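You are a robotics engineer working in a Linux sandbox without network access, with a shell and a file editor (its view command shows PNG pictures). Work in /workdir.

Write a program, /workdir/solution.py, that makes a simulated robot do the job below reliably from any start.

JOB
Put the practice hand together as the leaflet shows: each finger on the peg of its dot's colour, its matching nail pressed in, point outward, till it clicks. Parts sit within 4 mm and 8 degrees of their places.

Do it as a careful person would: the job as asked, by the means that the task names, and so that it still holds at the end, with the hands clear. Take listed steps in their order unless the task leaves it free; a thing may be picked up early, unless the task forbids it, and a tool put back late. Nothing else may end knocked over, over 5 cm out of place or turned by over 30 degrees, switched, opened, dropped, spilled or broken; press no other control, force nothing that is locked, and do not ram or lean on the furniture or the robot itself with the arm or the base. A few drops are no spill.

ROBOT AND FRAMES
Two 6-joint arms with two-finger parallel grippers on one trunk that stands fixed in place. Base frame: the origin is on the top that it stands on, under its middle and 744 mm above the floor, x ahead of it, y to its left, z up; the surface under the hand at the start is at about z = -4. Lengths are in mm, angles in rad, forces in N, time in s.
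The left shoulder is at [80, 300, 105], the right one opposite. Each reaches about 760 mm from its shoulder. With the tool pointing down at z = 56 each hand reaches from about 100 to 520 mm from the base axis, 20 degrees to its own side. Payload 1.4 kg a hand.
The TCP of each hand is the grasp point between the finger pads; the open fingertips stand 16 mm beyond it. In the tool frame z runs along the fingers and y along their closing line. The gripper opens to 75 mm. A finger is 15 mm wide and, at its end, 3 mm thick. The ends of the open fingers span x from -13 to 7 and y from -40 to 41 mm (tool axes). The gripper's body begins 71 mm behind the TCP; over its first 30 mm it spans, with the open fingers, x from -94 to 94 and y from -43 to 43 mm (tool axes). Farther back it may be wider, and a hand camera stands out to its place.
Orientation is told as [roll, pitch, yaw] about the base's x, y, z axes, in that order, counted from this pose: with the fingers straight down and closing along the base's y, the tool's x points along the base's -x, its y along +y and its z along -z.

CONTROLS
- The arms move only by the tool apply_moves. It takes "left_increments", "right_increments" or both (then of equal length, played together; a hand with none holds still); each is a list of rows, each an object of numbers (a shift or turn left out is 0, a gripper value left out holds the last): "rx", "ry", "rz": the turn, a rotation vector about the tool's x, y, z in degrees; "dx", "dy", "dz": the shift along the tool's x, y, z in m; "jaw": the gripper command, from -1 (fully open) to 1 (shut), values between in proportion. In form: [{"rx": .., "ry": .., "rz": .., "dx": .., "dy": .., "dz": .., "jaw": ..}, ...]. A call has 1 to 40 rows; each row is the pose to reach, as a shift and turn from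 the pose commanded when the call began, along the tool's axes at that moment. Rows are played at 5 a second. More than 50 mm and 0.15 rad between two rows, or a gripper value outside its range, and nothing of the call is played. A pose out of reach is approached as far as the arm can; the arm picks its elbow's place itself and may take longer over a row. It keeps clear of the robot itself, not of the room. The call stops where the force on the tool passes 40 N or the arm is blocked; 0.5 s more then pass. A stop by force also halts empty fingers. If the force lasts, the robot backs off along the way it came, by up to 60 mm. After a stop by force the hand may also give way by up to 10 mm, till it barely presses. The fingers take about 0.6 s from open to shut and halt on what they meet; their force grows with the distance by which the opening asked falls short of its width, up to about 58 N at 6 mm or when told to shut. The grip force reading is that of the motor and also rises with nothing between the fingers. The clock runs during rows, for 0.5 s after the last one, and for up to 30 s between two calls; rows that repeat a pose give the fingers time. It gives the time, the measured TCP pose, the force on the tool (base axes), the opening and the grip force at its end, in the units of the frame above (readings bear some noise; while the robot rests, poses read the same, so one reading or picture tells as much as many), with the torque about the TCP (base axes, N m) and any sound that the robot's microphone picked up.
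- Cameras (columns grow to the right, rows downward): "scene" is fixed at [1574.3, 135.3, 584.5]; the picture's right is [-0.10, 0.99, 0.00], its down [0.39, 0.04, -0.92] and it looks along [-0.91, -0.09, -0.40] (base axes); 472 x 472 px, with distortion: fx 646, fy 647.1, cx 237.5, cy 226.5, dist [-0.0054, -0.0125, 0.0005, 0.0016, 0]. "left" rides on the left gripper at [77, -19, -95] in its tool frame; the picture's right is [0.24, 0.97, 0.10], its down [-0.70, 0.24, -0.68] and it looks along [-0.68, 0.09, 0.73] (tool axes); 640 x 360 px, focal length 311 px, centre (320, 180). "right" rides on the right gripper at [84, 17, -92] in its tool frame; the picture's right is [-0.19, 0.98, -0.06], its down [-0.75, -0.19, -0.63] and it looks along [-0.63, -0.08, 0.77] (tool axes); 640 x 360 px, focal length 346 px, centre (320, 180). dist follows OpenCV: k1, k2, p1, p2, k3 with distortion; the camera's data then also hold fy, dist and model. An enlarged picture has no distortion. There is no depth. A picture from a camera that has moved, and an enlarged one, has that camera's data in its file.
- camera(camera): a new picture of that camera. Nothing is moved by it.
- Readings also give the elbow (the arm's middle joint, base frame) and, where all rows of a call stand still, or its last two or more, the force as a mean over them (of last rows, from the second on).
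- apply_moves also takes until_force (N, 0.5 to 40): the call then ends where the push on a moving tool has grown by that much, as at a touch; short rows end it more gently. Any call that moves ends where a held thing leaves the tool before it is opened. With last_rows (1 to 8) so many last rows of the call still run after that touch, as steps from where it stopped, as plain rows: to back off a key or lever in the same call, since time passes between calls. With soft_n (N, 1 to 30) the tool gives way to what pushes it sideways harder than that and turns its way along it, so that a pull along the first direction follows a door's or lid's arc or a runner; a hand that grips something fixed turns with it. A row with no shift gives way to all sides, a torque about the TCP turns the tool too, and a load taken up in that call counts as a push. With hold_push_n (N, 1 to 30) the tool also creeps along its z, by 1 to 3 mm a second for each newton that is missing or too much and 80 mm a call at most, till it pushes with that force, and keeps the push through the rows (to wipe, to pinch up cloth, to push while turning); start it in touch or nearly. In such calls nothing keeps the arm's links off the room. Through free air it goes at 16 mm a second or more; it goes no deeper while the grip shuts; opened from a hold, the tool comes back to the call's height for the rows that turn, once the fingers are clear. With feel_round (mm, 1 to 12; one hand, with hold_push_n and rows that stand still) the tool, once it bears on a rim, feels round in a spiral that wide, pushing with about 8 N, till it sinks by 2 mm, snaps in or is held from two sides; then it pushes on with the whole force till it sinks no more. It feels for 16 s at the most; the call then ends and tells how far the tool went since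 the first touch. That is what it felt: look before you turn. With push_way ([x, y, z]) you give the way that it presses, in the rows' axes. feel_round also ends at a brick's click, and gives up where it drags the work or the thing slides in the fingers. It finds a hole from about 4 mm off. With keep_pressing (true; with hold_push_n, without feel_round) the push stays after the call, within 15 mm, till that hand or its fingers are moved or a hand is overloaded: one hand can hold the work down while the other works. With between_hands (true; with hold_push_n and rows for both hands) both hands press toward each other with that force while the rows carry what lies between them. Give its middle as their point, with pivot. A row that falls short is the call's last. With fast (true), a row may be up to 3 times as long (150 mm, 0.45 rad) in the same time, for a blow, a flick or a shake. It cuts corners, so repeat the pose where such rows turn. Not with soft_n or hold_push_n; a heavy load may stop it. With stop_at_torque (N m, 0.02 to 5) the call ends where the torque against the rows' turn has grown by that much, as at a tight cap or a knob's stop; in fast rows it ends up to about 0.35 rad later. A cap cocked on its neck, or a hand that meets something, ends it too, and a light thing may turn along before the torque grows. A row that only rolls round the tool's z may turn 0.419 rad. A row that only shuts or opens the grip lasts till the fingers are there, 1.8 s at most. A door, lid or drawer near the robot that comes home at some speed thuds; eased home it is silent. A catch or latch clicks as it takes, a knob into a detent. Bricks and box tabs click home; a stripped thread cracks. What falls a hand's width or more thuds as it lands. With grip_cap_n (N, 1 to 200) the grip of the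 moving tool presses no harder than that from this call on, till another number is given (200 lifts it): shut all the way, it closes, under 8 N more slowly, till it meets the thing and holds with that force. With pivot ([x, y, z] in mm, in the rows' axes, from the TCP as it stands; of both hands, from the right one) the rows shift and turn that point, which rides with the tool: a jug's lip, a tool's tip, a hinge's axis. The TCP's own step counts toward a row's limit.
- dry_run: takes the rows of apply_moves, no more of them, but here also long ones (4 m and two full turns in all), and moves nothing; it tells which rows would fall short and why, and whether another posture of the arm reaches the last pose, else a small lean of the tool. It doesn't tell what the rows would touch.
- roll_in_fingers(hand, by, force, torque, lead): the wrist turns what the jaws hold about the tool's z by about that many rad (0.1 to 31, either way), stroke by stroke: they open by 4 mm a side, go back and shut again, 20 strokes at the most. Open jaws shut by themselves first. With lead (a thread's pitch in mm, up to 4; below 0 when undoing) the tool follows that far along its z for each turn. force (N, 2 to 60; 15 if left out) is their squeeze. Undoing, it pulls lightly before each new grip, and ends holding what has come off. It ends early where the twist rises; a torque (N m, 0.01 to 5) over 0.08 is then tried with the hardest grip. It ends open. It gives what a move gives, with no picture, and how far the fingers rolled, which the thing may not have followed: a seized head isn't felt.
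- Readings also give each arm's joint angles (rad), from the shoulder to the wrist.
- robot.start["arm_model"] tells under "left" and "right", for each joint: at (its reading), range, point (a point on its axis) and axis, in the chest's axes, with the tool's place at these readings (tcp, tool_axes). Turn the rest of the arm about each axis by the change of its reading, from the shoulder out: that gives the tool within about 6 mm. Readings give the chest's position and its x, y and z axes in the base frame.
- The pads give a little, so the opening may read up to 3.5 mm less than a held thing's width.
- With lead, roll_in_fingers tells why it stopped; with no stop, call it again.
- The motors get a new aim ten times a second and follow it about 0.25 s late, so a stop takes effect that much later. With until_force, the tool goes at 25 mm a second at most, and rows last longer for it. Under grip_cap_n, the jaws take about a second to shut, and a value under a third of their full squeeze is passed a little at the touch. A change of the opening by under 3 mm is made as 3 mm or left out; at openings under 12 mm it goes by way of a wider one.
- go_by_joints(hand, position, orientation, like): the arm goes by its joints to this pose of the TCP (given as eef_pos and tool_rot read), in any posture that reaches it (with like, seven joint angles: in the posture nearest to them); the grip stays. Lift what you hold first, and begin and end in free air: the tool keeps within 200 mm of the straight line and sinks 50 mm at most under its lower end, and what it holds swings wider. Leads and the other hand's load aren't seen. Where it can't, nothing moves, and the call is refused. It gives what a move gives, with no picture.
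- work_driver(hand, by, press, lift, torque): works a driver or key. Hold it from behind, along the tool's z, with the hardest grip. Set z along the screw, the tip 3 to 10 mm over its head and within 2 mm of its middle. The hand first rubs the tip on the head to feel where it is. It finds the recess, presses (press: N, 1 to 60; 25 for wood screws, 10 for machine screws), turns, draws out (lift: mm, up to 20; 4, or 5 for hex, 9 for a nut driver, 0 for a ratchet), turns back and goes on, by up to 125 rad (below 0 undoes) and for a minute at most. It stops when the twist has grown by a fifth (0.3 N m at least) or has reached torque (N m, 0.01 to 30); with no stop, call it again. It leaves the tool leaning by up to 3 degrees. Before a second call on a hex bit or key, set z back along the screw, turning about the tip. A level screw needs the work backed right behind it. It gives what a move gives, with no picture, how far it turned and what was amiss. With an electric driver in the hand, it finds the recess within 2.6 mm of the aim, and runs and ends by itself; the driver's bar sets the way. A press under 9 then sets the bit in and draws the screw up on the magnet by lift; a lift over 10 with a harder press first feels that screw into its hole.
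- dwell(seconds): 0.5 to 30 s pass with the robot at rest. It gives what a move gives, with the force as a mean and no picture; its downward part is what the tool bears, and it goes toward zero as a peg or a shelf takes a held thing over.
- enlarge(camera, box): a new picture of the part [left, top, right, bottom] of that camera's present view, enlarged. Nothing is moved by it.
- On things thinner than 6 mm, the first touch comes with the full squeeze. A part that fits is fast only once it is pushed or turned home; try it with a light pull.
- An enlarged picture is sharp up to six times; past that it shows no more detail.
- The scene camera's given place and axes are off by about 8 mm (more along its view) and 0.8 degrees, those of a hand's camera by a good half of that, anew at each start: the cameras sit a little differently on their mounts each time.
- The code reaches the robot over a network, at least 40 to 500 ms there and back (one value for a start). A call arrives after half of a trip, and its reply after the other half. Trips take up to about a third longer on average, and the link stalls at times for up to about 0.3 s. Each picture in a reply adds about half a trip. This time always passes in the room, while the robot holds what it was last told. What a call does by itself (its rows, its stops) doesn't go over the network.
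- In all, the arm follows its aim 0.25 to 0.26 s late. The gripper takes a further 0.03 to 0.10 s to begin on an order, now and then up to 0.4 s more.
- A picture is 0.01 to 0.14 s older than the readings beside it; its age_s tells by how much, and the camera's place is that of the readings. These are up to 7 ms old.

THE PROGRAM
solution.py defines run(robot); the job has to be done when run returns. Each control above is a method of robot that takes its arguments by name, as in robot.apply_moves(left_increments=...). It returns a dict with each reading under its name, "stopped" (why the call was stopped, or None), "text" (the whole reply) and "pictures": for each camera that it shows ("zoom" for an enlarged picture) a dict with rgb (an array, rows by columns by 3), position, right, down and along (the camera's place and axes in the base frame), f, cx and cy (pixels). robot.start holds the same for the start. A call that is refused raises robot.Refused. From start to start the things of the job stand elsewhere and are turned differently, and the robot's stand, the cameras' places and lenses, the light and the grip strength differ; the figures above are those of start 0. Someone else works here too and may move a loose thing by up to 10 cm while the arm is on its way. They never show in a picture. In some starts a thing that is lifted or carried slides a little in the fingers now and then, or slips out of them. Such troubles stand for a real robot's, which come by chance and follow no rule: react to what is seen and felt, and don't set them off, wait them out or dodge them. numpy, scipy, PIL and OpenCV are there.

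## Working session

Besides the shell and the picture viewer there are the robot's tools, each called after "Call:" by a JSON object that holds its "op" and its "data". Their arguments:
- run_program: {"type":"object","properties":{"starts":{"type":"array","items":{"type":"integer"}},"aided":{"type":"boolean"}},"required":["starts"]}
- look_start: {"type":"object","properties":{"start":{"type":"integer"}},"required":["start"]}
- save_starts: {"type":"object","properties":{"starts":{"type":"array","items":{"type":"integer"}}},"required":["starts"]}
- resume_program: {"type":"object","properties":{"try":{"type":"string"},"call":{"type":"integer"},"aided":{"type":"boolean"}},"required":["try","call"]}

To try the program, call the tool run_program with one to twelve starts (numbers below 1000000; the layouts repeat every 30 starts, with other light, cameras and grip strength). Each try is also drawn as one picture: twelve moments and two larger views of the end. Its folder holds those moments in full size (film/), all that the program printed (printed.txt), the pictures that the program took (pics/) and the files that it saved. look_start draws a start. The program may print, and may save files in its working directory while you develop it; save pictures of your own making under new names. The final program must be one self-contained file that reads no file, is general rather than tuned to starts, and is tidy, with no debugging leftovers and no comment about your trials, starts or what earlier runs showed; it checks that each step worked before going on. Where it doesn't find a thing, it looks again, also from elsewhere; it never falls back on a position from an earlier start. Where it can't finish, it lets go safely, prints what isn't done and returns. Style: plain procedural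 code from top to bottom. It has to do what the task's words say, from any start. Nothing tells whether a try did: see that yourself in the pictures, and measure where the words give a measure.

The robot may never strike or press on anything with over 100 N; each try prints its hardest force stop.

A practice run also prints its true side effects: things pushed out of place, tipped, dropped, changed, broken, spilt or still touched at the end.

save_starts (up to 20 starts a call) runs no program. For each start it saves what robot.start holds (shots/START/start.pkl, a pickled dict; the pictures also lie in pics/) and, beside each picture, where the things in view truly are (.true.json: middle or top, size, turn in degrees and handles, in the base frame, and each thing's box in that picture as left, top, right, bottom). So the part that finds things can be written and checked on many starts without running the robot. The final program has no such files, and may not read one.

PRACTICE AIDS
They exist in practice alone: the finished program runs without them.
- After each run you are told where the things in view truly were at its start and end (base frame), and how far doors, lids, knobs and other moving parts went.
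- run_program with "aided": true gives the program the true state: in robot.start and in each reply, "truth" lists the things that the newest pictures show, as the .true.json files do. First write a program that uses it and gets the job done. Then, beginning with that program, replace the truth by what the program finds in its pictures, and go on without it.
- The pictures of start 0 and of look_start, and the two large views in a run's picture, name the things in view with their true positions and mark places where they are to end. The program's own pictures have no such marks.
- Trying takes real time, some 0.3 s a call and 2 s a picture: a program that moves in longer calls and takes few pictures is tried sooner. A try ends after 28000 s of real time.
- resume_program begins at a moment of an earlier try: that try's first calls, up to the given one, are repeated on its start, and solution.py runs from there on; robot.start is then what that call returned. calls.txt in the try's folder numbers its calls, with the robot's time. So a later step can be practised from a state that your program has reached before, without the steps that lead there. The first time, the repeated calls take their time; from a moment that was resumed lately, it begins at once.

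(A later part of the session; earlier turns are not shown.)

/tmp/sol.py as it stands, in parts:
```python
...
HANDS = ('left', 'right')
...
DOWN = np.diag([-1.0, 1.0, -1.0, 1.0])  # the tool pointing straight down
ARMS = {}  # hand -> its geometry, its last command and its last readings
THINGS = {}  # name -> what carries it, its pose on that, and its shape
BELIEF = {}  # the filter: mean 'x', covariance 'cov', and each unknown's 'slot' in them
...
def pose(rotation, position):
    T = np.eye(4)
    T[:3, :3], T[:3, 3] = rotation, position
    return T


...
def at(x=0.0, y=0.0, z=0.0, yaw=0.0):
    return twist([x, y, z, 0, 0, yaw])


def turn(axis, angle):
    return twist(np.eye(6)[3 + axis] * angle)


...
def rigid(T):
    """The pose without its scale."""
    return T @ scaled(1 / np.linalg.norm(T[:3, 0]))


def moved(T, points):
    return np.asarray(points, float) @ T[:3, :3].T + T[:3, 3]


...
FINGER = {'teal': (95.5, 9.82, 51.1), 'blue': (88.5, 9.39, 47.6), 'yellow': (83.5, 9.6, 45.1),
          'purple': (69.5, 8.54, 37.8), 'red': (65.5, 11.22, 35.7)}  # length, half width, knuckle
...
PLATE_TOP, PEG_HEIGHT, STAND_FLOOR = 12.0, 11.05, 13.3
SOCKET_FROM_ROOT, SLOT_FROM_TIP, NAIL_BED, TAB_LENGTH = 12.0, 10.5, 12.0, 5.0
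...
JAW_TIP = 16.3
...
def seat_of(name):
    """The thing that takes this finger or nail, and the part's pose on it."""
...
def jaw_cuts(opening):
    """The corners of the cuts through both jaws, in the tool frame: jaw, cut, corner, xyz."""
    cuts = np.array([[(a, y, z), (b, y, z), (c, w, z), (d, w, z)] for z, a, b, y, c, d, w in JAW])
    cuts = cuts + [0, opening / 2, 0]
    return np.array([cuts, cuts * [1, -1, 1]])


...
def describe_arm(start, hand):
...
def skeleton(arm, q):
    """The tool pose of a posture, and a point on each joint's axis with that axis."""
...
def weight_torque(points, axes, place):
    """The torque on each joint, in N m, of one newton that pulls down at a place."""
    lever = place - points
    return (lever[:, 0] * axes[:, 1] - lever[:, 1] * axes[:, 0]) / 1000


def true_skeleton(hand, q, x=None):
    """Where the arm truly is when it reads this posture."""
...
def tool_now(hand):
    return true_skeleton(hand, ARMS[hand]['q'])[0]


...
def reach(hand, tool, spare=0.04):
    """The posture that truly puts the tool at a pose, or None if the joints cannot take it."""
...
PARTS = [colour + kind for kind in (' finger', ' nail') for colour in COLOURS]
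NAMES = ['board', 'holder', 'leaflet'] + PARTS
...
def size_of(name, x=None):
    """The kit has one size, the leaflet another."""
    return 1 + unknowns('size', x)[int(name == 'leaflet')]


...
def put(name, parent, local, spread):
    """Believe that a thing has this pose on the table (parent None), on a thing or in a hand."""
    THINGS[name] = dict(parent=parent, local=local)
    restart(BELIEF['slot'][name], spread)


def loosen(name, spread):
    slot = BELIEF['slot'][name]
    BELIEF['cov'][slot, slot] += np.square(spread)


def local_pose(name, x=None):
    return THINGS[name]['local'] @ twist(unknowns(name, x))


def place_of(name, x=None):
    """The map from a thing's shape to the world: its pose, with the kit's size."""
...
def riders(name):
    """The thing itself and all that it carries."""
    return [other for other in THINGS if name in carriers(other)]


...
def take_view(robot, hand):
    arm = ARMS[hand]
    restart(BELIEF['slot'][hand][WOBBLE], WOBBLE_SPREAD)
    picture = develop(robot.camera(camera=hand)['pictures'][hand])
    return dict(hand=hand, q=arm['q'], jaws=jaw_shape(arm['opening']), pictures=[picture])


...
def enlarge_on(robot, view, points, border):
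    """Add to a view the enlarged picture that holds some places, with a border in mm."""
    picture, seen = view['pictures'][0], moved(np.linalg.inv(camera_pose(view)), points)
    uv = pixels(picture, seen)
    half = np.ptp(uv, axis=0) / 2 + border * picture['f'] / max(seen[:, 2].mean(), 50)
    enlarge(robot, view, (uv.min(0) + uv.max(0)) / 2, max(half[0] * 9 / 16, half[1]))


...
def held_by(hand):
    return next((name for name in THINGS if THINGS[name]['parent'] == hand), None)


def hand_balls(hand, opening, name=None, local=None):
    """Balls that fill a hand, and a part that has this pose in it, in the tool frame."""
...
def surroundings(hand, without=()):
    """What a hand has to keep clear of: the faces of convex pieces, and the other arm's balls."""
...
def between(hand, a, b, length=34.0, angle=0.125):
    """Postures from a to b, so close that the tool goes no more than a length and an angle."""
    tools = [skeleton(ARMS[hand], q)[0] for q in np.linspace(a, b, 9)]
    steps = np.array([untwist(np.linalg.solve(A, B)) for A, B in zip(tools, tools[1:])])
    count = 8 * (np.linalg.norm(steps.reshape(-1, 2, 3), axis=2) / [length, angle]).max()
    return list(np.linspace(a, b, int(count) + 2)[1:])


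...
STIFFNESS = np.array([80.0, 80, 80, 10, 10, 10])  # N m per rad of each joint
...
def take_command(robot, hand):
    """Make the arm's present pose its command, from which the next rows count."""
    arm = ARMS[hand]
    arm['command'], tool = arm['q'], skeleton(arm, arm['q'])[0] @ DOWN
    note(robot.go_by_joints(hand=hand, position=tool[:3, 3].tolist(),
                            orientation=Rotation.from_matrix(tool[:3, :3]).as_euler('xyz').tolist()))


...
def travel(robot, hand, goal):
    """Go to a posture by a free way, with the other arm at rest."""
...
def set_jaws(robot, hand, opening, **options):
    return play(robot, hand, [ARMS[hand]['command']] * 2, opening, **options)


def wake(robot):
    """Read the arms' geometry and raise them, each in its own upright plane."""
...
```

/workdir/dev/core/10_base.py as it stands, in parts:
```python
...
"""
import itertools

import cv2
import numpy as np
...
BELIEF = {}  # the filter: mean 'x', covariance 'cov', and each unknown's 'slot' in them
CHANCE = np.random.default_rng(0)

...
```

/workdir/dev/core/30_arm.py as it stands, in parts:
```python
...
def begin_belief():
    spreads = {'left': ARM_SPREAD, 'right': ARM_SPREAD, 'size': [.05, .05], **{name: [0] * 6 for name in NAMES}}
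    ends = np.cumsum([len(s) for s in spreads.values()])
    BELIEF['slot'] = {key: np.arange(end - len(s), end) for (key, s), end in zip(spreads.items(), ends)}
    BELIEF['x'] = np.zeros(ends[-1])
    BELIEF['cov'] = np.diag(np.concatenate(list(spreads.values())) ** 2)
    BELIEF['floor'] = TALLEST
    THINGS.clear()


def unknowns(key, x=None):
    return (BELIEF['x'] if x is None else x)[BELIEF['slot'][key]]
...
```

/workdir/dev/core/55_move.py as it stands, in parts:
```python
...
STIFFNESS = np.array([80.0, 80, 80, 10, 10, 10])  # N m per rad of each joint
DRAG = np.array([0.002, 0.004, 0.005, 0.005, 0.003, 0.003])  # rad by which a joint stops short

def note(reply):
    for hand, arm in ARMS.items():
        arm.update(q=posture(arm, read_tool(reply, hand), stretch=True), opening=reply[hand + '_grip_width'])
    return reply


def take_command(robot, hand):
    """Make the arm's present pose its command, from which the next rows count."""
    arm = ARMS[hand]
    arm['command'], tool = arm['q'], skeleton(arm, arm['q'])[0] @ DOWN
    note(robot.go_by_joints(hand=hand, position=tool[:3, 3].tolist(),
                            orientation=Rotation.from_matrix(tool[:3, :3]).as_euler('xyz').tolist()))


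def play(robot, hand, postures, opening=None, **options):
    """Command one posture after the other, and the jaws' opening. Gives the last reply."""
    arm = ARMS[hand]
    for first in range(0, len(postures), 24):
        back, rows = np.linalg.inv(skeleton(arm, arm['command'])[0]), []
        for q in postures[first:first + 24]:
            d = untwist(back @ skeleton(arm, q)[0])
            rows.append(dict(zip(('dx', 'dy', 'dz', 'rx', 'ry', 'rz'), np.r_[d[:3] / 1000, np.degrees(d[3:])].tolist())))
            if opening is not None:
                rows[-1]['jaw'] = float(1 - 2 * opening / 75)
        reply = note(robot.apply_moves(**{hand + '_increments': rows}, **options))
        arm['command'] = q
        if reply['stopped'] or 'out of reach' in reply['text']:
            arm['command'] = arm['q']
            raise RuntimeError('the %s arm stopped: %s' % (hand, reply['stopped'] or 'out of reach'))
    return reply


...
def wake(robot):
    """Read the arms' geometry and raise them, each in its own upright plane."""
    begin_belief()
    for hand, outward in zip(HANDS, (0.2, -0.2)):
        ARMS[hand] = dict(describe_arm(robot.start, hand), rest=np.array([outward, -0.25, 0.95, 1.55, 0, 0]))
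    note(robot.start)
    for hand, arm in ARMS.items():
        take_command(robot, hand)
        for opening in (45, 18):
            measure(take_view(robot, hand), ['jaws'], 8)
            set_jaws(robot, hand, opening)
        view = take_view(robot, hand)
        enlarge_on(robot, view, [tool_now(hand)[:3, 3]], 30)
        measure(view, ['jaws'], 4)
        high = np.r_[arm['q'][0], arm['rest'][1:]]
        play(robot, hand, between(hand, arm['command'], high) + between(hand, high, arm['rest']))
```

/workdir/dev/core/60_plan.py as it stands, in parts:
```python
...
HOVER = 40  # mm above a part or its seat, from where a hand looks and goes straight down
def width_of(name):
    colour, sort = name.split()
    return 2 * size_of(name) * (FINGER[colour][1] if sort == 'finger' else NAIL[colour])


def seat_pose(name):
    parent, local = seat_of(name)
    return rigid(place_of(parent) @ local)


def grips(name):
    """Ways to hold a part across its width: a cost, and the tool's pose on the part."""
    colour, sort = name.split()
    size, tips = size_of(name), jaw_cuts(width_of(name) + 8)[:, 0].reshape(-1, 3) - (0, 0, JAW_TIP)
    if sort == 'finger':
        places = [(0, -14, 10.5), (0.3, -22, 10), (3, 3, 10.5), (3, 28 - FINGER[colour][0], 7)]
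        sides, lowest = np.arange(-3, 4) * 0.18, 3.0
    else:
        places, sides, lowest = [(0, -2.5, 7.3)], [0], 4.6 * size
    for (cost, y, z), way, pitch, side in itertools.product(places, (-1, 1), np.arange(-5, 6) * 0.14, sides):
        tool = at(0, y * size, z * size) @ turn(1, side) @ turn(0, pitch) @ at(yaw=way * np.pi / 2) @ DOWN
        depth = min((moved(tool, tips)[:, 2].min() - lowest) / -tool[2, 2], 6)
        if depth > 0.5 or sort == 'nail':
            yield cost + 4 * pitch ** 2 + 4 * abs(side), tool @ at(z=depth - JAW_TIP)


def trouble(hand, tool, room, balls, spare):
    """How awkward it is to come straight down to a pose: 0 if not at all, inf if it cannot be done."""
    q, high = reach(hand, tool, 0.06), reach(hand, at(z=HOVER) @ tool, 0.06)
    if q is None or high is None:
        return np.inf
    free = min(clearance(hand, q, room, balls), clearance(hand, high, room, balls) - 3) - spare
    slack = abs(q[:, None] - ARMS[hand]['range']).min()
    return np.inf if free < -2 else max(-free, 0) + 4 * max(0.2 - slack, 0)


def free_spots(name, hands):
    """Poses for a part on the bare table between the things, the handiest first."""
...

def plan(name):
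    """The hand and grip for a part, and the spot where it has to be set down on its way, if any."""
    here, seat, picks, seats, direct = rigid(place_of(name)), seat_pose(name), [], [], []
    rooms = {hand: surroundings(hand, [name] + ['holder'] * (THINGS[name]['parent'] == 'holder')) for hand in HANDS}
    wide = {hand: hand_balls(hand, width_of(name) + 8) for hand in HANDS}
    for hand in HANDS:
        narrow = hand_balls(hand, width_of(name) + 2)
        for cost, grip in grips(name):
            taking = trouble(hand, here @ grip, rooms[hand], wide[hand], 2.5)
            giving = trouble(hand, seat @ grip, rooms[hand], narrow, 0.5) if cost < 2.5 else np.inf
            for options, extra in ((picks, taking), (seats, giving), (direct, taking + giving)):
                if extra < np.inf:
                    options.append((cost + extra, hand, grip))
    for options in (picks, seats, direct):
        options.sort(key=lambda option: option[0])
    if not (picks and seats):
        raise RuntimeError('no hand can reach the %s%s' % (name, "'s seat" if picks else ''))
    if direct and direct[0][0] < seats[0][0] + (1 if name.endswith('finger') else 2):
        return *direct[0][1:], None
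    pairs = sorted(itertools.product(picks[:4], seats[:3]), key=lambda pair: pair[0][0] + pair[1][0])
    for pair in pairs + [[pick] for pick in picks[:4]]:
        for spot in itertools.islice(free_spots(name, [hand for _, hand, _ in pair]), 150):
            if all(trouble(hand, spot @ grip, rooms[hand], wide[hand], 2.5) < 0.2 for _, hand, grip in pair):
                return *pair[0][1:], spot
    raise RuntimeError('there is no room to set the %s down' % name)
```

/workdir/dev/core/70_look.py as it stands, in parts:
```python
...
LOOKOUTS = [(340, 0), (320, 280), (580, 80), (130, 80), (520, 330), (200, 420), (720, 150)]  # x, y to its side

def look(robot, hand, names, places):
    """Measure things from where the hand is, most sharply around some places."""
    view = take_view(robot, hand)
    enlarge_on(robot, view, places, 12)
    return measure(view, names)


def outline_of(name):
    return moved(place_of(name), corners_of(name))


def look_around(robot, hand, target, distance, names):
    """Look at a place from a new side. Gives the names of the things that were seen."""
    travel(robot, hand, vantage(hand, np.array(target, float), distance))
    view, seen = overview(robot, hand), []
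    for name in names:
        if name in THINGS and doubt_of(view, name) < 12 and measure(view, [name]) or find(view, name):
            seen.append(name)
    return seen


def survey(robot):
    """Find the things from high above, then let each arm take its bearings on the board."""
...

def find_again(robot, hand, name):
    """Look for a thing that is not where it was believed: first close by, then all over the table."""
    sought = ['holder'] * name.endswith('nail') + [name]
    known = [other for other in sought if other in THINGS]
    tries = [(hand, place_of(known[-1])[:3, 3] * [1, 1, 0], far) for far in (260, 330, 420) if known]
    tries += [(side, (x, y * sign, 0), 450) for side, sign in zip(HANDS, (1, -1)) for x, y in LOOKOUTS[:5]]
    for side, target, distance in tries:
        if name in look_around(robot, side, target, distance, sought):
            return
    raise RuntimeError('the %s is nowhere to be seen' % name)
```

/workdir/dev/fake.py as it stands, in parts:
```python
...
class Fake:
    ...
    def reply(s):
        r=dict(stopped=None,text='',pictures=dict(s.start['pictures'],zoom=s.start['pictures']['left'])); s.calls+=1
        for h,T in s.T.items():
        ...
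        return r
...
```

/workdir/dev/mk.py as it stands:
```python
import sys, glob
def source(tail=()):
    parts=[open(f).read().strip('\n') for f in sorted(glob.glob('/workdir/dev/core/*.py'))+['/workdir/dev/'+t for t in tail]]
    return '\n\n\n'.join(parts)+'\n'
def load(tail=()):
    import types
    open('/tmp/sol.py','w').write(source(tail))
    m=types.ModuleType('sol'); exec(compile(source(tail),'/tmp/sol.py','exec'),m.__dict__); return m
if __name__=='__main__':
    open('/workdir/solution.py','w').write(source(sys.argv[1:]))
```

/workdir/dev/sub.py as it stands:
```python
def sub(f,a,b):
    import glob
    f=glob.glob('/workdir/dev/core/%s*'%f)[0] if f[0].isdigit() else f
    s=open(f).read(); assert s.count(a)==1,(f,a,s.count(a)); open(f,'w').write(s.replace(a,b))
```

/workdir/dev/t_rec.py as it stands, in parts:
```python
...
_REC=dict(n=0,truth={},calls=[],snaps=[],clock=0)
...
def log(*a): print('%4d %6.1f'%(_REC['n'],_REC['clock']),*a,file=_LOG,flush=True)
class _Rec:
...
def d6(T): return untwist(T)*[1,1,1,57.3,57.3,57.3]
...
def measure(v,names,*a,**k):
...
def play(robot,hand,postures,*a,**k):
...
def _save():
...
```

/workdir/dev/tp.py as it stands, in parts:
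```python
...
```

View /workdir/start0/pics/000_scene.png

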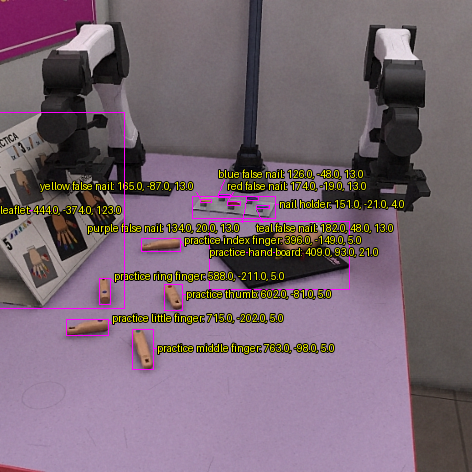

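```bash
cd /workdir; cat > dev/core/80_work.py <<'EOF'
# ---------------------------------------------------------------- picking and fitting

def aim(hand, tool):
    q = reach(hand, tool, 0.015)
    if q is None:
        raise RuntimeError('a place is out of the %s arm\'s reach' % hand)
    return q


def lower(robot, hand, goal, heights):
    """Come down over a pose in steps, each making up for what the joints lagged in the last."""
    arm = ARMS[hand]
    for height in heights:
        play(robot, hand, between(hand, arm['command'], aim(hand, at(z=height) @ goal) + arm['lag'], 10))
        arm['lag'] = np.clip(0.4 * arm['lag'] + 0.6 * (arm['command'] - arm['q']), -0.03, 0.03)


def press(robot, hand, goal, place, force):
    """Push straight down at a place, with the tool at a pose. Gives how far above that it stays."""
    arm, q = ARMS[hand], aim(hand, goal)
    lean = force * weight_torque(*true_skeleton(hand, q)[1:], place) / STIFFNESS
    steps = between(hand, arm['command'], q + arm['lag'] + lean, 3 + force / 4)
    play(robot, hand, steps + steps[-1:])
    return (moved(tool_now(hand) @ np.linalg.inv(goal), place) - place)[2]


def rise(robot, hand):
    arm = ARMS[hand]
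    over = [reach(hand, at(z=height) @ tool_now(hand), 0.01) for height in np.linspace(8, HOVER, 5)]
    steps = [q + arm['lag'] for q in itertools.takewhile(lambda q: q is not None, over)]
    if steps:
        play(robot, hand, between(hand, arm['command'], steps[0], 12) + steps[1:])


def miss(name):
    MISSING.add(name)
    raise RuntimeError('the %s is not where it was' % name)


def check_hold(robot, hand, name):
    """Measure how a part sits in the jaws, in which it may have slid."""
    view, before = close_view(robot, hand, outline_of(name)), outline_of(name)
    loosen(name, [.1, .2, .2, .005, .005, .005])
    if not measure(view, [name]) or abs(outline_of(name) - before).max() > 1.5:
        loosen(name, [.3, 4, 4, .15, .05, .03])
        if not measure(view, [name]):
            raise RuntimeError('the %s does not show in the jaws' % name)


def pick(robot, hand, name, grip):
    set_jaws(robot, hand, width_of(name) + 8)
    travel(robot, hand, aim(hand, at(z=HOVER) @ rigid(place_of(name)) @ grip))
    for heights in ((24, 18), (9, 4, 0)):
        loosen(name, [1.5, 1.5, 0, 0, 0, 0.03])
        if not measure(close_view(robot, hand, outline_of(name)), [name]):
            miss(name)
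        lower(robot, hand, rigid(place_of(name)) @ grip, heights)
    set_jaws(robot, hand, 0)
    if ARMS[hand]['opening'] < EMPTY:
        miss(name)
    put(name, hand, np.linalg.solve(tool_now(hand), rigid(place_of(name))), [1, 1, 1, .05, .1, .05])
    rise(robot, hand)
    measure(close_view(robot, hand, outline_of(name)), [name])


def set_down(robot, hand, name, spot):
    travel(robot, hand, aim(hand, at(z=HOVER) @ spot @ np.linalg.inv(local_pose(name))))
    check_hold(robot, hand, name)
    goal = spot @ np.linalg.inv(local_pose(name))
    lower(robot, hand, goal, (16, 7, 2))
    press(robot, hand, goal, goal[:3, 3], 1)
    set_jaws(robot, hand, width_of(name) + 8)
    put(name, None, spot, [2, 2, .3, .02, .02, .05])
    rise(robot, hand)
    if not measure(close_view(robot, hand, outline_of(name)), [name]):
        miss(name)


def line_up(robot, hand, name):
    """Look at the held part and the board together. Gives the tool's pose that seats the part."""
    loosen('board', [1, 1, 0, 0, 0, 0.01])
    loosen(name, [.1, .2, .2, .005, .005, .005])
    view = close_view(robot, hand, np.vstack([outline_of(name), seat_pose(name)[:3, 3]]))
    if seat_of(name)[0] not in measure(view, [name] + riders('board')):
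        MISSING.add('board')
        miss(seat_of(name)[0])
    return seat_pose(name) @ np.linalg.inv(local_pose(name))


def insert(robot, hand, name):
    nail = name.endswith('nail')
    rim = size_of(name) * (TAB_LENGTH if nail else PEG_HEIGHT)
    travel(robot, hand, aim(hand, at(z=HOVER) @ seat_pose(name) @ np.linalg.inv(local_pose(name))))
    check_hold(robot, hand, name)
    lower(robot, hand, line_up(robot, hand, name), (rim + 16, rim + 10))
    for tries in range(8):
        goal = at(*CHANCE.normal(0, 0.2 * tries, 2)) @ line_up(robot, hand, name)
        seat = seat_pose(name)[:3, 3]
        lower(robot, hand, goal, (rim + 6, rim + 3, rim + 0.5))
        if min([press(robot, hand, goal, seat, force) for force in (0, 4)]) < 2.5:
            break
        lower(robot, hand, goal, [rim + 10])
    else:
        raise RuntimeError('the %s does not go into its seat' % name)
    SOUNDS.clear()
    for force in (12, 19, 25, 30, 34) if nail else [8]:
        if 'snap' not in SOUNDS:
            press(robot, hand, goal, seat, force)
    press(robot, hand, goal, seat, 3 if nail else 1)
    set_jaws(robot, hand, width_of(name) + (7 if nail else 3))
    put(name, *seat_of(name), [1, 1, 1, .03, .03, .03])
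    rise(robot, hand)
    set_jaws(robot, hand, 50)
    if name not in measure(close_view(robot, hand, outline_of(name)), riders('board')):
        miss(name)
    DONE.add(name)
EOF
cat > dev/core/90_run.py <<'EOF'
# ---------------------------------------------------------------- the job

def recover(robot):
    """After a step went wrong: lift the hands clear, and note what has slipped out of them."""
    for hand, arm in ARMS.items():
        name = held_by(hand)
        if name and arm['opening'] < EMPTY:
            put(name, None, at(*place_of(name)[:2, 3]), [60, 60, .2, .002, .002, .3])
            MISSING.add(name)
        if arm['halted']:
            rise(robot, hand)
            take_command(robot, hand)


def advance(robot, name):
    """Take the next step that brings a part nearer to its seat."""
    recover(robot)
    for needed in ('board', seat_of(name)[0], name):
        if needed in MISSING:
            find_again(robot, needed)
    hand, grip, spot = plan(name)
    if held_by(hand) != name:
        pick(robot, hand, name, grip)
    elif spot is None:
        insert(robot, hand, name)
    else:
        set_down(robot, hand, name, spot)


def run(robot):
    wake(robot)
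    survey(robot)
    for name in PARTS:
        for _ in range(12):
            if name not in DONE:
                try:
                    advance(robot, name)
                except (RuntimeError, robot.Refused) as setback:
                    print(setback)
    for hand, arm in ARMS.items():
        travel(robot, hand, arm['rest'])
    print('not done:', [name for name in PARTS if name not in DONE])
EOF
cd dev; python3 - <<'EOF'
from sub import sub
sub('10',"CHANCE = np","""MISSING = set()  # the things that have to be looked for
DONE = set()  # the parts that sit in their seats
SOUNDS = []  # what has been heard
CHANCE = np""")
sub('55',"DRAG = np.array([0.002, 0.004, 0.005, 0.005, 0.003, 0.003])  # rad by which a joint stops short","LAG = np.array([0, 0.004, 0.005, -0.0055, 0, 0])  # rad by which each joint mostly rests short\nEMPTY = 2.5  # shut jaws that read less hold nothing")
sub('55',"""opening=reply[hand + '_grip_width'])
""","""opening=reply[hand + '_grip_width'])
    SOUNDS.extend(re.findall('snap|pop', str(reply.get('heard'))))
""")
sub('10',"import itertools\n","import itertools\nimport re\n")
sub('55',"""    arm['command'], tool = arm['q'], skeleton(arm, arm['q'])[0] @ DOWN
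""","""    arm.update(command=arm['q'], halted=False)
    tool = skeleton(arm, arm['q'])[0] @ DOWN
""")
sub('55',"""            arm['command'] = arm['q']
""","""            arm.update(command=arm['q'], halted=True)
""")
sub('55',"""        ARMS[hand] = dict(describe_arm(robot.start, hand), rest=np.array([outward, -0.25, 0.95, 1.55, 0, 0]))
""","""        rest = np.array([outward, -0.25, 0.95, 1.55, 0, 0])
        ARMS[hand] = dict(describe_arm(robot.start, hand), rest=rest, lag=LAG)
""")
sub('30',"    THINGS.clear()\n","    THINGS.clear()\n    DONE.clear()\n    MISSING.update(NAMES)\n")
sub('70','''def look(robot, hand, names, places):
    """Measure things from where the hand is, most sharply around some places."""
    view = take_view(robot, hand)
    enlarge_on(robot, view, places, 12)
    return measure(view, names)''','''def close_view(robot, hand, places):
    """A view from where the hand is, sharpest around some places."""
    view = take_view(robot, hand)
    enlarge_on(robot, view, places, 12)
    return view''')
sub('70',"""            seen.append(name)
""","""            seen.append(name)
    MISSING.difference_update(seen)
""")
s=open('core/70_look.py').read(); i=s.index('def find_again')
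open('core/70_look.py','w').write(s[:i]+'''def find_again(robot, name):
    """Look for a missing thing: first around where it was believed, then all over the table."""
    bases = ['board', 'holder']
    last = next(place_of(other)[:3, 3] for other in (name, 'holder', 'board') if other in THINGS)
    hands = sorted(HANDS, key=lambda hand: np.linalg.norm(ARMS[hand]['foot'] - last))
    tries = [(hands[0], last, 260), (hands[0], last, 340), (hands[1], last, 340)]
    tries += [(hand, (x, y * side, 0), 450) for hand, side in zip(HANDS, (1, -1)) for x, y in LOOKOUTS[:5]]
    for hand, target, distance in tries:
        if name in look_around(robot, hand, target, distance, bases + [part for part in PARTS if part in MISSING]):
            return
    raise RuntimeError('the %s is nowhere to be seen' % name)
''')
s=open('core/60_plan.py').read(); i=s.index('def plan')
open('core/60_plan.py','w').write(s[:i]+'''def plan(name):
    """The hand and grip for a part, and the spot where it has to be set down on its way, if any."""
    here, seat, parent = rigid(place_of(name)), seat_pose(name), THINGS[name]['parent']
    rooms = {hand: surroundings(hand, [name] + ['holder'] * (parent == 'holder')) for hand in HANDS}
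    wide, narrow = ({hand: hand_balls(hand, width_of(name) + more) for hand in HANDS} for more in (8, 2))
    holds = [(hand, grip) for hand in HANDS for grip in grips(name)]

    def seating(hand, grip):
        cost = grip_cost(name, grip)
        return cost + trouble(hand, seat @ grip, rooms[hand], narrow[hand], 0.5) if cost < 2.6 else np.inf

    def ranked(options):
        return sorted((option for option in options if option[0] < np.inf), key=lambda option: option[0])

    seats = ranked((seating(*hold), *hold) for hold in holds)
    if parent in HANDS:
        picks = [(-0.7, parent, np.linalg.inv(local_pose(name)))]
    else:
        picks = ranked((trouble(hand, here @ grip, rooms[hand], wide[hand], 2.5), hand, grip) for hand, grip in holds)
    if not (picks and seats):
        raise RuntimeError('no hand can reach the %s%s' % (name, "'s seat" if picks else ''))
    direct = ranked((cost + seating(*hold), *hold) for cost, *hold in picks)
    if direct and direct[0][0] < seats[0][0] + (1 if name.endswith('finger') else 2):
        return *direct[0][1:], None
    picks = ranked((cost + grip_cost(name, grip), hand, grip) for cost, hand, grip in picks)
    pairs = sorted(itertools.product(picks[:4], seats[:3]), key=lambda pair: pair[0][0] + pair[1][0])
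    for pair in pairs + [[pick] for pick in picks[:4]]:
        for spot in itertools.islice(free_spots(name, [hand for _, hand, _ in pair]), 150):
            if all(trouble(hand, spot @ grip, rooms[hand], wide[hand], 0.5) < 0.2 for _, hand, grip in pair):
                return *pair[0][1:], spot
    raise RuntimeError('there is no room to set the %s down' % name)
''')
s=open('core/60_plan.py').read(); i=s.index('def grips'); j=s.index('def trouble')
open('core/60_plan.py','w').write(s[:i]+'''def grips(name):
    """Ways to hold a part across its width: the tool's poses on the part."""
    colour, sort = name.split()
    size, tips = size_of(name), jaw_cuts(width_of(name) + 8)[:, 0].reshape(-1, 3) - (0, 0, JAW_TIP)
    if sort == 'finger':
        places = [(-14, 10.5), (-22, 10), (3, 10.5), (28 - FINGER[colour][0], 7)]
        sides, lowest = np.arange(-3, 4) * 0.18, 3.0
    else:
        places, sides, lowest = [(-2.5, 7.3)], [0], 4.6 * size
    for (y, z), way, pitch, side in itertools.product(places, (-1, 1), np.arange(-5, 6) * 0.14, sides):
        tool = at(0, y * size, z * size) @ turn(1, side) @ turn(0, pitch) @ at(yaw=way * np.pi / 2) @ DOWN
        depth = min((moved(tool, tips)[:, 2].min() - lowest) / -tool[2, 2], 6)
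        if depth > 0.5 or sort == 'nail':
            yield tool @ at(z=depth - JAW_TIP)


def grip_cost(name, grip):
    """How badly a grip serves to press a part home: it should be upright and near the socket."""
    off = (moved(grip, (0, 0, 11))[1] + 15) / 10 * name.endswith('finger')
    return 4 * np.arcsin(grip[1, 2]) ** 2 + 4 * abs(np.arctan2(grip[0, 2], -grip[2, 2])) + min(off ** 2, 3)


'''+s[j:])
EOF
cat > t_dev.py <<'EOF'
_lower,_press,_run,_plan,_insert,_print=lower,press,run,plan,insert,print
def print(*a): log('PRINT',*a)
def err(hand,goal,h=0):
    T=tool_now(hand); return (moved(T,(0,0,14))-moved(goal,(0,0,14))-[0,0,h]).round(1),d6(np.linalg.inv(goal)@T)[3:].round(1)
def lower(robot,hand,goal,heights):
    for h in heights:
        _lower(robot,hand,goal,[h]); a=ARMS[hand]; log('  lower %.1f'%h,*err(hand,goal,h),'lag',((a['command']-a['q'])*1000).round())
def press(robot,hand,goal,place,force):
    z=_press(robot,hand,goal,place,force); r=_REC['calls'][-1][3]; n=held_by(hand)
    log('  press',force,'%.1f'%z,*err(hand,goal),'F',r.get(hand+'_mean force'),r[hand+'_grip_width'],r.get('heard') or '','rel',d6(np.linalg.inv(seat_pose(n))@rigid(place_of(n))).round(1) if n else ''); return z
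def plan(name):
    _REC['snaps'].append(dict(n=_REC['n'],kind='plan',args=name,state=pickle.dumps((ARMS,THINGS,BELIEF))))
    t=time.time(); hand,grip,spot=r=_plan(name)
    log('PLAN',name,THINGS[name]['parent'],hand,'grip',moved(grip,(0,0,JAW_TIP)).round(1),grip[:3,2].round(2),'rt'[int(grip[1,0]<0)],'direct' if spot is None else d6(spot).round(),'%.0fs'%(time.time()-t)); return r
def insert(robot,hand,name):
    _insert(robot,hand,name); log('SEATED',name,d6(np.linalg.inv(seat_of(name)[1])@local_pose(name)).round(1),SOUNDS)
def run(robot):
    t=time.time()
    try: _run(_Rec(robot))
    except Exception: log('CRASH',traceback.format_exc()); _print('CRASH')
    log('END %.0f s'%(time.time()-t)); _print([n for n in PARTS if n not in DONE],_REC['n'],'calls %.0f s'%(time.time()-t)); _save()
EOF
cd ..; python3 dev/tp.py 1 5 6 && python3 dev/mk.py t_rec.py t_dev.py
```

```text
 1 L0L0t     L8t       L0r       L0t       L16L0r    R0t       R0t       R0t       R0t       R0t        25s
 5 L16t      R0t       R13st     L0R0r     R0t       R0t       R0t       R0t       R0t       R0t        15s
 6 L0L0t     L0t       L0t       L0t       L10sr     R0t       R0t       R0t       R0L0t     R0t        13s
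```

Call:
{"op": "run_program", "data": {"starts": [20,5], "aided": true}}

```text
start 20: the program crashed; ended at 1 s after 2 calls; force stops 0; side effects: none; picture: runs/014_start20/film.png
truly, at the start (base frame, mm): practice hand board middle [323.0, -10.0, 21.0], turned -85.0 degrees; practice thumb middle [297.0, 204.0, 6.0], turned 120.0 degrees; practice index finger middle [399.0, 178.0, 6.0], turned -96.0 degrees; practice middle finger middle [154.0, -1.0, 6.0], turned 175.0 degrees; practice ring finger middle [348.0, 309.0, 6.0], turned -6.0 degrees; practice little finger middle [158.0, 146.0, 6.0], turned 178.0 degrees; yellow false nail middle [385.0, -185.0, 14.0], turned -95.0 degrees; blue false nail middle [347.0, -225.0, 14.0], turned -95.0 degrees; nail holder middle [320.0, -201.0, 5.0], turned -95.0 degrees; leaflet middle [574.0, 37.0, 136.0], turned -84.0 degrees
truly, at the end (base frame, mm): practice hand board middle [323.0, -10.0, 21.0], turned -85.0 degrees; practice thumb middle [297.0, 204.0, 6.0], turned 120.0 degrees; practice index finger middle [399.0, 178.0, 6.0], turned -96.0 degrees; practice middle finger middle [154.0, -1.0, 6.0], turned 175.0 degrees; practice ring finger middle [348.0, 309.0, 6.0], turned -6.0 degrees; practice little finger middle [158.0, 146.0, 6.0], turned 178.0 degrees; yellow false nail middle [385.0, -185.0, 14.0], turned -95.0 degrees; blue false nail middle [347.0, -225.0, 14.0], turned -95.0 degrees; nail holder middle [320.0, -201.0, 5.0], turned -95.0 degrees; leaflet middle [574.0, 37.0, 136.0], turned -84.0 degrees
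Traceback (most recent call last):
  File "solution.py", line 1358, in run
    try: _run(_Rec(robot))
         ~~~~^^^^^^^^^^^^^
  File "solution.py", line 1279, in run
    wake(robot)
    ~~~~^^^^^^^
  File "solution.py", line 969, in wake
    measure(take_view(robot, hand), ['jaws'], 8)
    ~~~~~~~^^^^^^^^^^^^^^^^^^^^^^^^^^^^^^^^^^^^^
  File "solution.py", line 1326, in measure
    if 'tiles' not in v or _REC['sh']: log('  measure',v['hand'][0],_sh(),'' if n in r else 'NOT '+n,'cam',d6(np.linalg.inv(C)@camera_pose(v))[:3].round(1),'' if P is None else d6(np.linalg.inv(P)@local_pose(n)).round(1))
                                       ~~~^^^^^^^^^^^^^^^^^^^^^^^^^^^^^^^^^^^^^^^^^^^^^^^^^^^^^^^^^^^^^^^^^^^^^^^^^^^^^^^^^^^^^^^^^^^^^^^^^^^^^^^^^^^^^^^^^^^^^^^^^^^^^^^^^^^^^^^^^^^^^^^^^^^^^^^^^^^^^^^^^^^^^^^^^^^^^^^^^^^
  File "solution.py", line 1297, in log
    def log(*a): print('%4d %6.1f'%(_REC['n'],_REC['clock']),*a,file=_LOG,flush=True)
                 ~~~~~^^^^^^^^^^^^^^^^^^^^^^^^^^^^^^^^^^^^^^^^^^^^^^^^^^^^^^^^^^^^^^^
TypeError: print() got an unexpected keyword argument 'file'

During handling of the above exception, another exception occurred:

Traceback (most recent call last):
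  File "solution.py", line 1359, in run
    except Exception: log('CRASH',traceback.format_exc()); _print('CRASH')
                      ~~~^^^^^^^^^^^^^^^^^^^^^^^^^^^^^^^^
  File "solution.py", line 1297, in log
    def log(*a): print('%4d %6.1f'%(_REC['n'],_REC['clock']),*a,file=_LOG,flush=True)
                 ~~~~~^^^^^^^^^^^^^^^^^^^^^^^^^^^^^^^^^^^^^^^^^^^^^^^^^^^^^^^^^^^^^^^
TypeError: print() got an unexpected keyword argument 'file'

start 5: the program crashed; ended at 1 s after 2 calls; force stops 0; side effects: none; picture: runs/014_start5/film.png
truly, at the start (base frame, mm): practice hand board middle [382.0, -114.0, 17.0], turned -106.0 degrees; practice thumb middle [170.0, -80.0, 1.0], turned 39.0 degrees; practice index finger middle [328.0, 141.0, 1.0], turned -97.0 degrees; practice middle finger middle [502.0, 126.0, 1.0], turned -78.0 degrees; practice ring finger middle [230.0, 15.0, 1.0], turned 23.0 degrees; practice little finger middle [349.0, 206.0, 1.0], turned 17.0 degrees; red false nail middle [382.0, -288.0, 8.0], turned -121.0 degrees; yellow false nail middle [443.0, -325.0, 8.0], turned -121.0 degrees; teal false nail middle [321.0, -250.0, 8.0], turned -121.0 degrees; blue false nail middle [389.0, -346.0, 8.0], turned -121.0 degrees; nail holder middle [374.0, -310.0, 0.0], turned -121.0 degrees; leaflet middle [623.0, -174.0, 117.0], turned -96.0 degrees
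truly, at the end (base frame, mm): practice hand board middle [382.0, -114.0, 17.0], turned -106.0 degrees; practice thumb middle [170.0, -80.0, 1.0], turned 39.0 degrees; practice index finger middle [328.0, 141.0, 1.0], turned -97.0 degrees; practice middle finger middle [502.0, 126.0, 1.0], turned -78.0 degrees; practice ring finger middle [230.0, 15.0, 1.0], turned 23.0 degrees; practice little finger middle [349.0, 206.0, 1.0], turned 17.0 degrees; red false nail middle [382.0, -288.0, 8.0], turned -121.0 degrees; yellow false nail middle [443.0, -325.0, 8.0], turned -121.0 degrees; teal false nail middle [321.0, -250.0, 8.0], turned -121.0 degrees; blue false nail middle [389.0, -346.0, 8.0], turned -121.0 degrees; nail holder middle [374.0, -310.0, 0.0], turned -121.0 degrees; leaflet middle [623.0, -174.0, 117.0], turned -96.0 degrees
Traceback (most recent call last):
  File "solution.py", line 1358, in run
    try: _run(_Rec(robot))
         ~~~~^^^^^^^^^^^^^
  File "solution.py", line 1279, in run
    wake(robot)
    ~~~~^^^^^^^
  File "solution.py", line 969, in wake
    measure(take_view(robot, hand), ['jaws'], 8)
    ~~~~~~~^^^^^^^^^^^^^^^^^^^^^^^^^^^^^^^^^^^^^
  File "solution.py", line 1326, in measure
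    if 'tiles' not in v or _REC['sh']: log('  measure',v['hand'][0],_sh(),'' if n in r else 'NOT '+n,'cam',d6(np.linalg.inv(C)@camera_pose(v))[:3].round(1),'' if P is None else d6(np.linalg.inv(P)@local_pose(n)).round(1))
                                       ~~~^^^^^^^^^^^^^^^^^^^^^^^^^^^^^^^^^^^^^^^^^^^^^^^^^^^^^^^^^^^^^^^^^^^^^^^^^^^^^^^^^^^^^^^^^^^^^^^^^^^^^^^^^^^^^^^^^^^^^^^^^^^^^^^^^^^^^^^^^^^^^^^^^^^^^^^^^^^^^^^^^^^^^^^^^^^^^^^^^^^
  File "solution.py", line 1297, in log
    def log(*a): print('%4d %6.1f'%(_REC['n'],_REC['clock']),*a,file=_LOG,flush=True)
                 ~~~~~^^^^^^^^^^^^^^^^^^^^^^^^^^^^^^^^^^^^^^^^^^^^^^^^^^^^^^^^^^^^^^^
TypeError: print() got an unexpected keyword argument 'file'

During handling of the above exception, another exception occurred:

Traceback (most recent call last):
  File "solution.py", line 1359, in run
    except Exception: log('CRASH',traceback.format_exc()); _print('CRASH')
                      ~~~^^^^^^^^^^^^^^^^^^^^^^^^^^^^^^^^
  File "solution.py", line 1297, in log
    def log(*a): print('%4d %6.1f'%(_REC['n'],_REC['clock']),*a,file=_LOG,flush=True)
                 ~~~~~^^^^^^^^^^^^^^^^^^^^^^^^^^^^^^^^^^^^^^^^^^^^^^^^^^^^^^^^^^^^^^^
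TypeError: print() got an unexpected keyword argument 'file'
```

```bash
cd /workdir; sed -i "s/^def log(\*a): print(/import builtins\ndef log(*a): builtins.print(/" dev/t_rec.py; python3 dev/mk.py t_rec.py t_dev.py
```

```text
(no output)
```

Call:
{"op": "run_program", "data": {"starts": [20,5], "aided": true}}

```text
start 20: the program ran to its end; ended at 557 s after 547 calls; force stops 0; side effects: none; picture: runs/015_start20/film.png
truly, at the start (base frame, mm): practice hand board middle [323.0, -10.0, 21.0], turned -85.0 degrees; practice thumb middle [297.0, 204.0, 6.0], turned 120.0 degrees; practice index finger middle [399.0, 178.0, 6.0], turned -96.0 degrees; practice middle finger middle [154.0, -1.0, 6.0], turned 175.0 degrees; practice ring finger middle [348.0, 309.0, 6.0], turned -6.0 degrees; practice little finger middle [158.0, 146.0, 6.0], turned 178.0 degrees; yellow false nail middle [385.0, -185.0, 14.0], turned -95.0 degrees; blue false nail middle [347.0, -225.0, 14.0], turned -95.0 degrees; nail holder middle [320.0, -201.0, 5.0], turned -95.0 degrees; leaflet middle [574.0, 37.0, 136.0], turned -84.0 degrees
truly, at the end (base frame, mm): practice hand board middle [322.0, -11.0, 21.0], turned -84.0 degrees; practice thumb middle [351.0, -65.0, 18.0], turned -32.0 degrees; practice index finger middle [294.0, -44.0, 18.0], turned -64.0 degrees; practice middle finger middle [279.0, -16.0, 18.0], turned -80.0 degrees; practice ring finger middle [283.0, 15.0, 18.0], turned -93.0 degrees; red false nail middle [337.0, -88.0, 20.0], turned -27.0 degrees; yellow false nail middle [262.0, -60.0, 19.0], turned -64.0 degrees; teal false nail middle [239.0, -23.0, 19.0], turned -80.0 degrees; purple false nail middle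 [271.0, 54.0, 20.0], turned -114.0 degrees; nail holder middle [317.0, -202.0, 5.0], turned -96.0 degrees
[] 547 calls 564 s

start 5: the program ran to its end; ended at 703 s after 572 calls; force stops 0; side effects: none; picture: runs/015_start5/film.png
truly, at the start (base frame, mm): practice hand board middle [382.0, -114.0, 17.0], turned -106.0 degrees; practice thumb middle [170.0, -80.0, 1.0], turned 39.0 degrees; practice index finger middle [328.0, 141.0, 1.0], turned -97.0 degrees; practice middle finger middle [502.0, 126.0, 1.0], turned -78.0 degrees; practice ring finger middle [230.0, 15.0, 1.0], turned 23.0 degrees; practice little finger middle [349.0, 206.0, 1.0], turned 17.0 degrees; red false nail middle [382.0, -288.0, 8.0], turned -121.0 degrees; yellow false nail middle [443.0, -325.0, 8.0], turned -121.0 degrees; teal false nail middle [321.0, -250.0, 8.0], turned -121.0 degrees; blue false nail middle [389.0, -346.0, 8.0], turned -121.0 degrees; nail holder middle [374.0, -310.0, 0.0], turned -121.0 degrees; leaflet middle [623.0, -174.0, 117.0], turned -96.0 degrees
truly, at the end (base frame, mm): practice hand board middle [382.0, -115.0, 17.0], turned -106.0 degrees; practice thumb middle [389.0, -178.0, 13.0], turned -53.0 degrees; practice index finger middle [341.0, -136.0, 13.0], turned -86.0 degrees; practice middle finger middle [337.0, -102.0, 13.0], turned -101.0 degrees; practice ring finger middle [353.0, -73.0, 13.0], turned -116.0 degrees; practice little finger middle [379.0, -53.0, 13.0], turned -131.0 degrees; red false nail middle [366.0, -196.0, 14.0], turned -55.0 degrees; yellow false nail middle [303.0, -139.0, 14.0], turned -85.0 degrees; teal false nail middle [294.0, -94.0, 14.0], turned -102.0 degrees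; blue false nail middle [317.0, -55.0, 16.0], turned -117.0 degrees; purple false nail middle [355.0, -33.0, 14.0], turned -131.0 degrees; nail holder middle [369.0, -311.0, 0.0], turned -121.0 degrees; leaflet middle [623.0, -174.0, 117.0], turned -96.0 degrees
[] 572 calls 671 s
```

```bash
cd /workdir; for s in 20 5; do grep -E "PLAN|PRINT|SEATED|TEXT|CRASH|NOT" runs/015_start$s/log.txt | grep -v -E "PLAN.*(left left|right right)" | cut -c1-170; echo; done
```

```text
 156  132.4 PLAN teal finger None left grip [  0.  -13.1   3.8] [ 0.  0. -1.] t direct 2s
 192  175.0 SEATED teal finger [-0.2  0.7  0.5 -0.9 -0.8 -0.1] []
 192  175.0 PLAN blue finger None left grip [  0.  -20.6   3.4] [ 0.  0. -1.] t direct 2s
 228  215.0 SEATED blue finger [-0.4  0.8  0.6 -1.  -0.7 -0. ] []
 228  215.0 PLAN yellow finger None left grip [  0.  -12.3   3.9] [ 0.    0.14 -0.99] t direct 2s
 264  253.2 SEATED yellow finger [ 0.3  0.4  0.6 -0.7 -0.5  0.5] []
 264  253.2 PLAN purple finger None left grip [  0.  -13.1   3.8] [ 0.  0. -1.] t direct 2s
 300  292.3 SEATED purple finger [-0.   0.5  0.6 -0.8 -0.5 -0.5] []
 300  292.3 PLAN red finger None left grip [  0.  -14.6   4.6] [ 0.   -0.28 -0.96] r direct 2s
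 337  334.0 SEATED red finger [-0.2  1.  -0.1 -0.3 -0.3 -0.6] []
 349  344.1 PLAN teal nail holder right grip [ 0.  -2.3  4.3] [ 0.  0. -1.] t direct 0s
 380  376.9 TEXT ['heard: snap'] None
 386  384.3 SEATED teal nail [-0.2 -0.1  0.7  0.5 -0.4 -0.6] ['snap']
 386  384.3 PLAN blue nail holder right grip [ 0.  -2.3  4.3] [ 0.  0. -1.] t direct 0s
 417  415.6 TEXT ['heard: snap'] None
 423  423.3 SEATED blue nail [ 0.8 -0.4  0.7  0.5 -0.3 -0.4] ['snap']
 423  423.3 PLAN yellow nail holder right grip [ 0.  -2.3  4.3] [ 0.  0. -1.] t direct 0s
 454  453.0 TEXT ['heard: snap'] None
 460  459.9 SEATED yellow nail [ 0.9 -0.5  0.6  0.7  0.   0.6] ['snap']
 460  459.9 PLAN purple nail holder right grip [ 0.  -2.3  4.3] [ 0.  0. -1.] t direct 0s
 491  491.3 TEXT ['heard: snap'] None
 492  495.0 TEXT ['heard: pop'] None
 497  499.8 SEATED purple nail [-0.6 -0.2  0.5  1.1 -0.5 -3.6] ['snap', 'pop']
 497  499.8 PLAN red nail holder right grip [ 0.  -2.3  4.3] [ 0.  0. -1.] t direct 0s
 545  550.8 SEATED red nail [ 1.9 -0.1  0.5 -0.   0.7  2.4] []
 547  556.8 PRINT not done: []

  99  112.1   measure l tef:3 NOT teal finger cam [0. 0. 0.] [-0.  0. -0.  0.  0. -0.]
 110  120.0 PLAN teal finger None left grip [  0.  -12.2   4.6] [ 0.    0.28 -0.96] t direct 1s
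 162  189.8 SEATED teal finger [ 0.4  0.2  0.5 -0.6 -0.1 -0.3] []
 162  189.8 PLAN blue finger None right grip [  0.  -13.9   4.4] [ 0.  0. -1.] t direct 3s
 199  243.2 SEATED blue finger [-0.5  0.5  0.5 -0.4  0.1 -0.2] []
 199  243.2 PLAN yellow finger None right grip [  0.  -11.6   5.3] [ 0.    0.41 -0.91] t direct 2s
 217  266.0   measure r yef:47 NOT yellow finger cam [0. 0. 0.] [ 0.  0.  0. -0.  0.  0.]
 235  288.0 SEATED yellow finger [-0.3  0.2  0.6 -0.2  0.   0.5] []
 235  288.0 PLAN purple finger None left grip [  0.  -13.9   4.4] [ 0.  0. -1.] r [186.  11.   0.   0.   0. 103.] 2s
 262  324.8 PLAN purple finger None right grip [  0.  -13.9   4.4] [ 0.  0. -1.] t direct 3s
 300  380.3 SEATED purple finger [-0.4  0.7  0.5 -0.4  0.1  0.2] []
 300  380.3 PLAN red finger None right grip [  0.  -13.9   4.4] [ 0.  0. -1.] t direct 2s
 337  428.8 SEATED red finger [ 0.   0.5  0.7 -0.3  0.2 -0.3] []
 348  433.5   measure r bob:3 NOT board cam [0. 0. 0.] [-0.  0. -0. -0.  0.  0.]
 359  441.1 PLAN teal nail holder right grip [ 0.  -2.5  4.6] [ 0.  0. -1.] t direct 0s
 390  482.2 TEXT ['heard: snap'] None
 396  489.6 SEATED teal nail [ 0.1 -0.4  0.6  0.5 -0.2 -0.6] ['snap']
 396  489.6 PLAN blue nail holder right grip [ 0.  -2.5  4.6] [ 0.  0. -1.] t direct 0s
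 430  530.1 TEXT ['heard: snap'] None
 431  535.2 TEXT ['heard: pop'] None
 436  540.0 SEATED blue nail [-0.6  0.5  1.2  0.7 -0.6 -1.4] ['snap', 'pop']
 447  547.4   measure r bob:42 NOT board cam [0. 0. 0.] [ 0. -0.  0.  0.  0. -0.]
 447  547.4 PLAN yellow nail holder right grip [ 0.  -2.5  4.6] [ 0.  0. -1.] t direct 0s
 478  589.6 TEXT ['heard: snap'] None
 484  596.8 SEATED yellow nail [ 1.3 -0.4  0.6  0.5  0.3  1.1] ['snap']
 484  596.8 PLAN purple nail holder right grip [ 0.  -2.5  4.6] [ 0.  0. -1.] t direct 0s
 515  633.5 TEXT ['heard: snap'] None
 521  641.8 SEATED purple nail [ 0.5 -0.7  0.7  0.6 -0.4  0.3] ['snap']
 532  646.9   measure r hoh:29 NOT holder cam [0. 0. 0.] [ 0.  0.  0. -0.  0.  0.]
 532  646.9 PLAN red nail holder right grip [ 0.  -2.5  4.6] [ 0.  0. -1.] t direct 0s
 564  688.4 TEXT ['heard: snap'] None
 570  696.5 SEATED red nail [ 0.8 -0.3  0.6 -0.1 -0.4 -0.3] ['snap']
 572  702.4 PRINT not done: []
```

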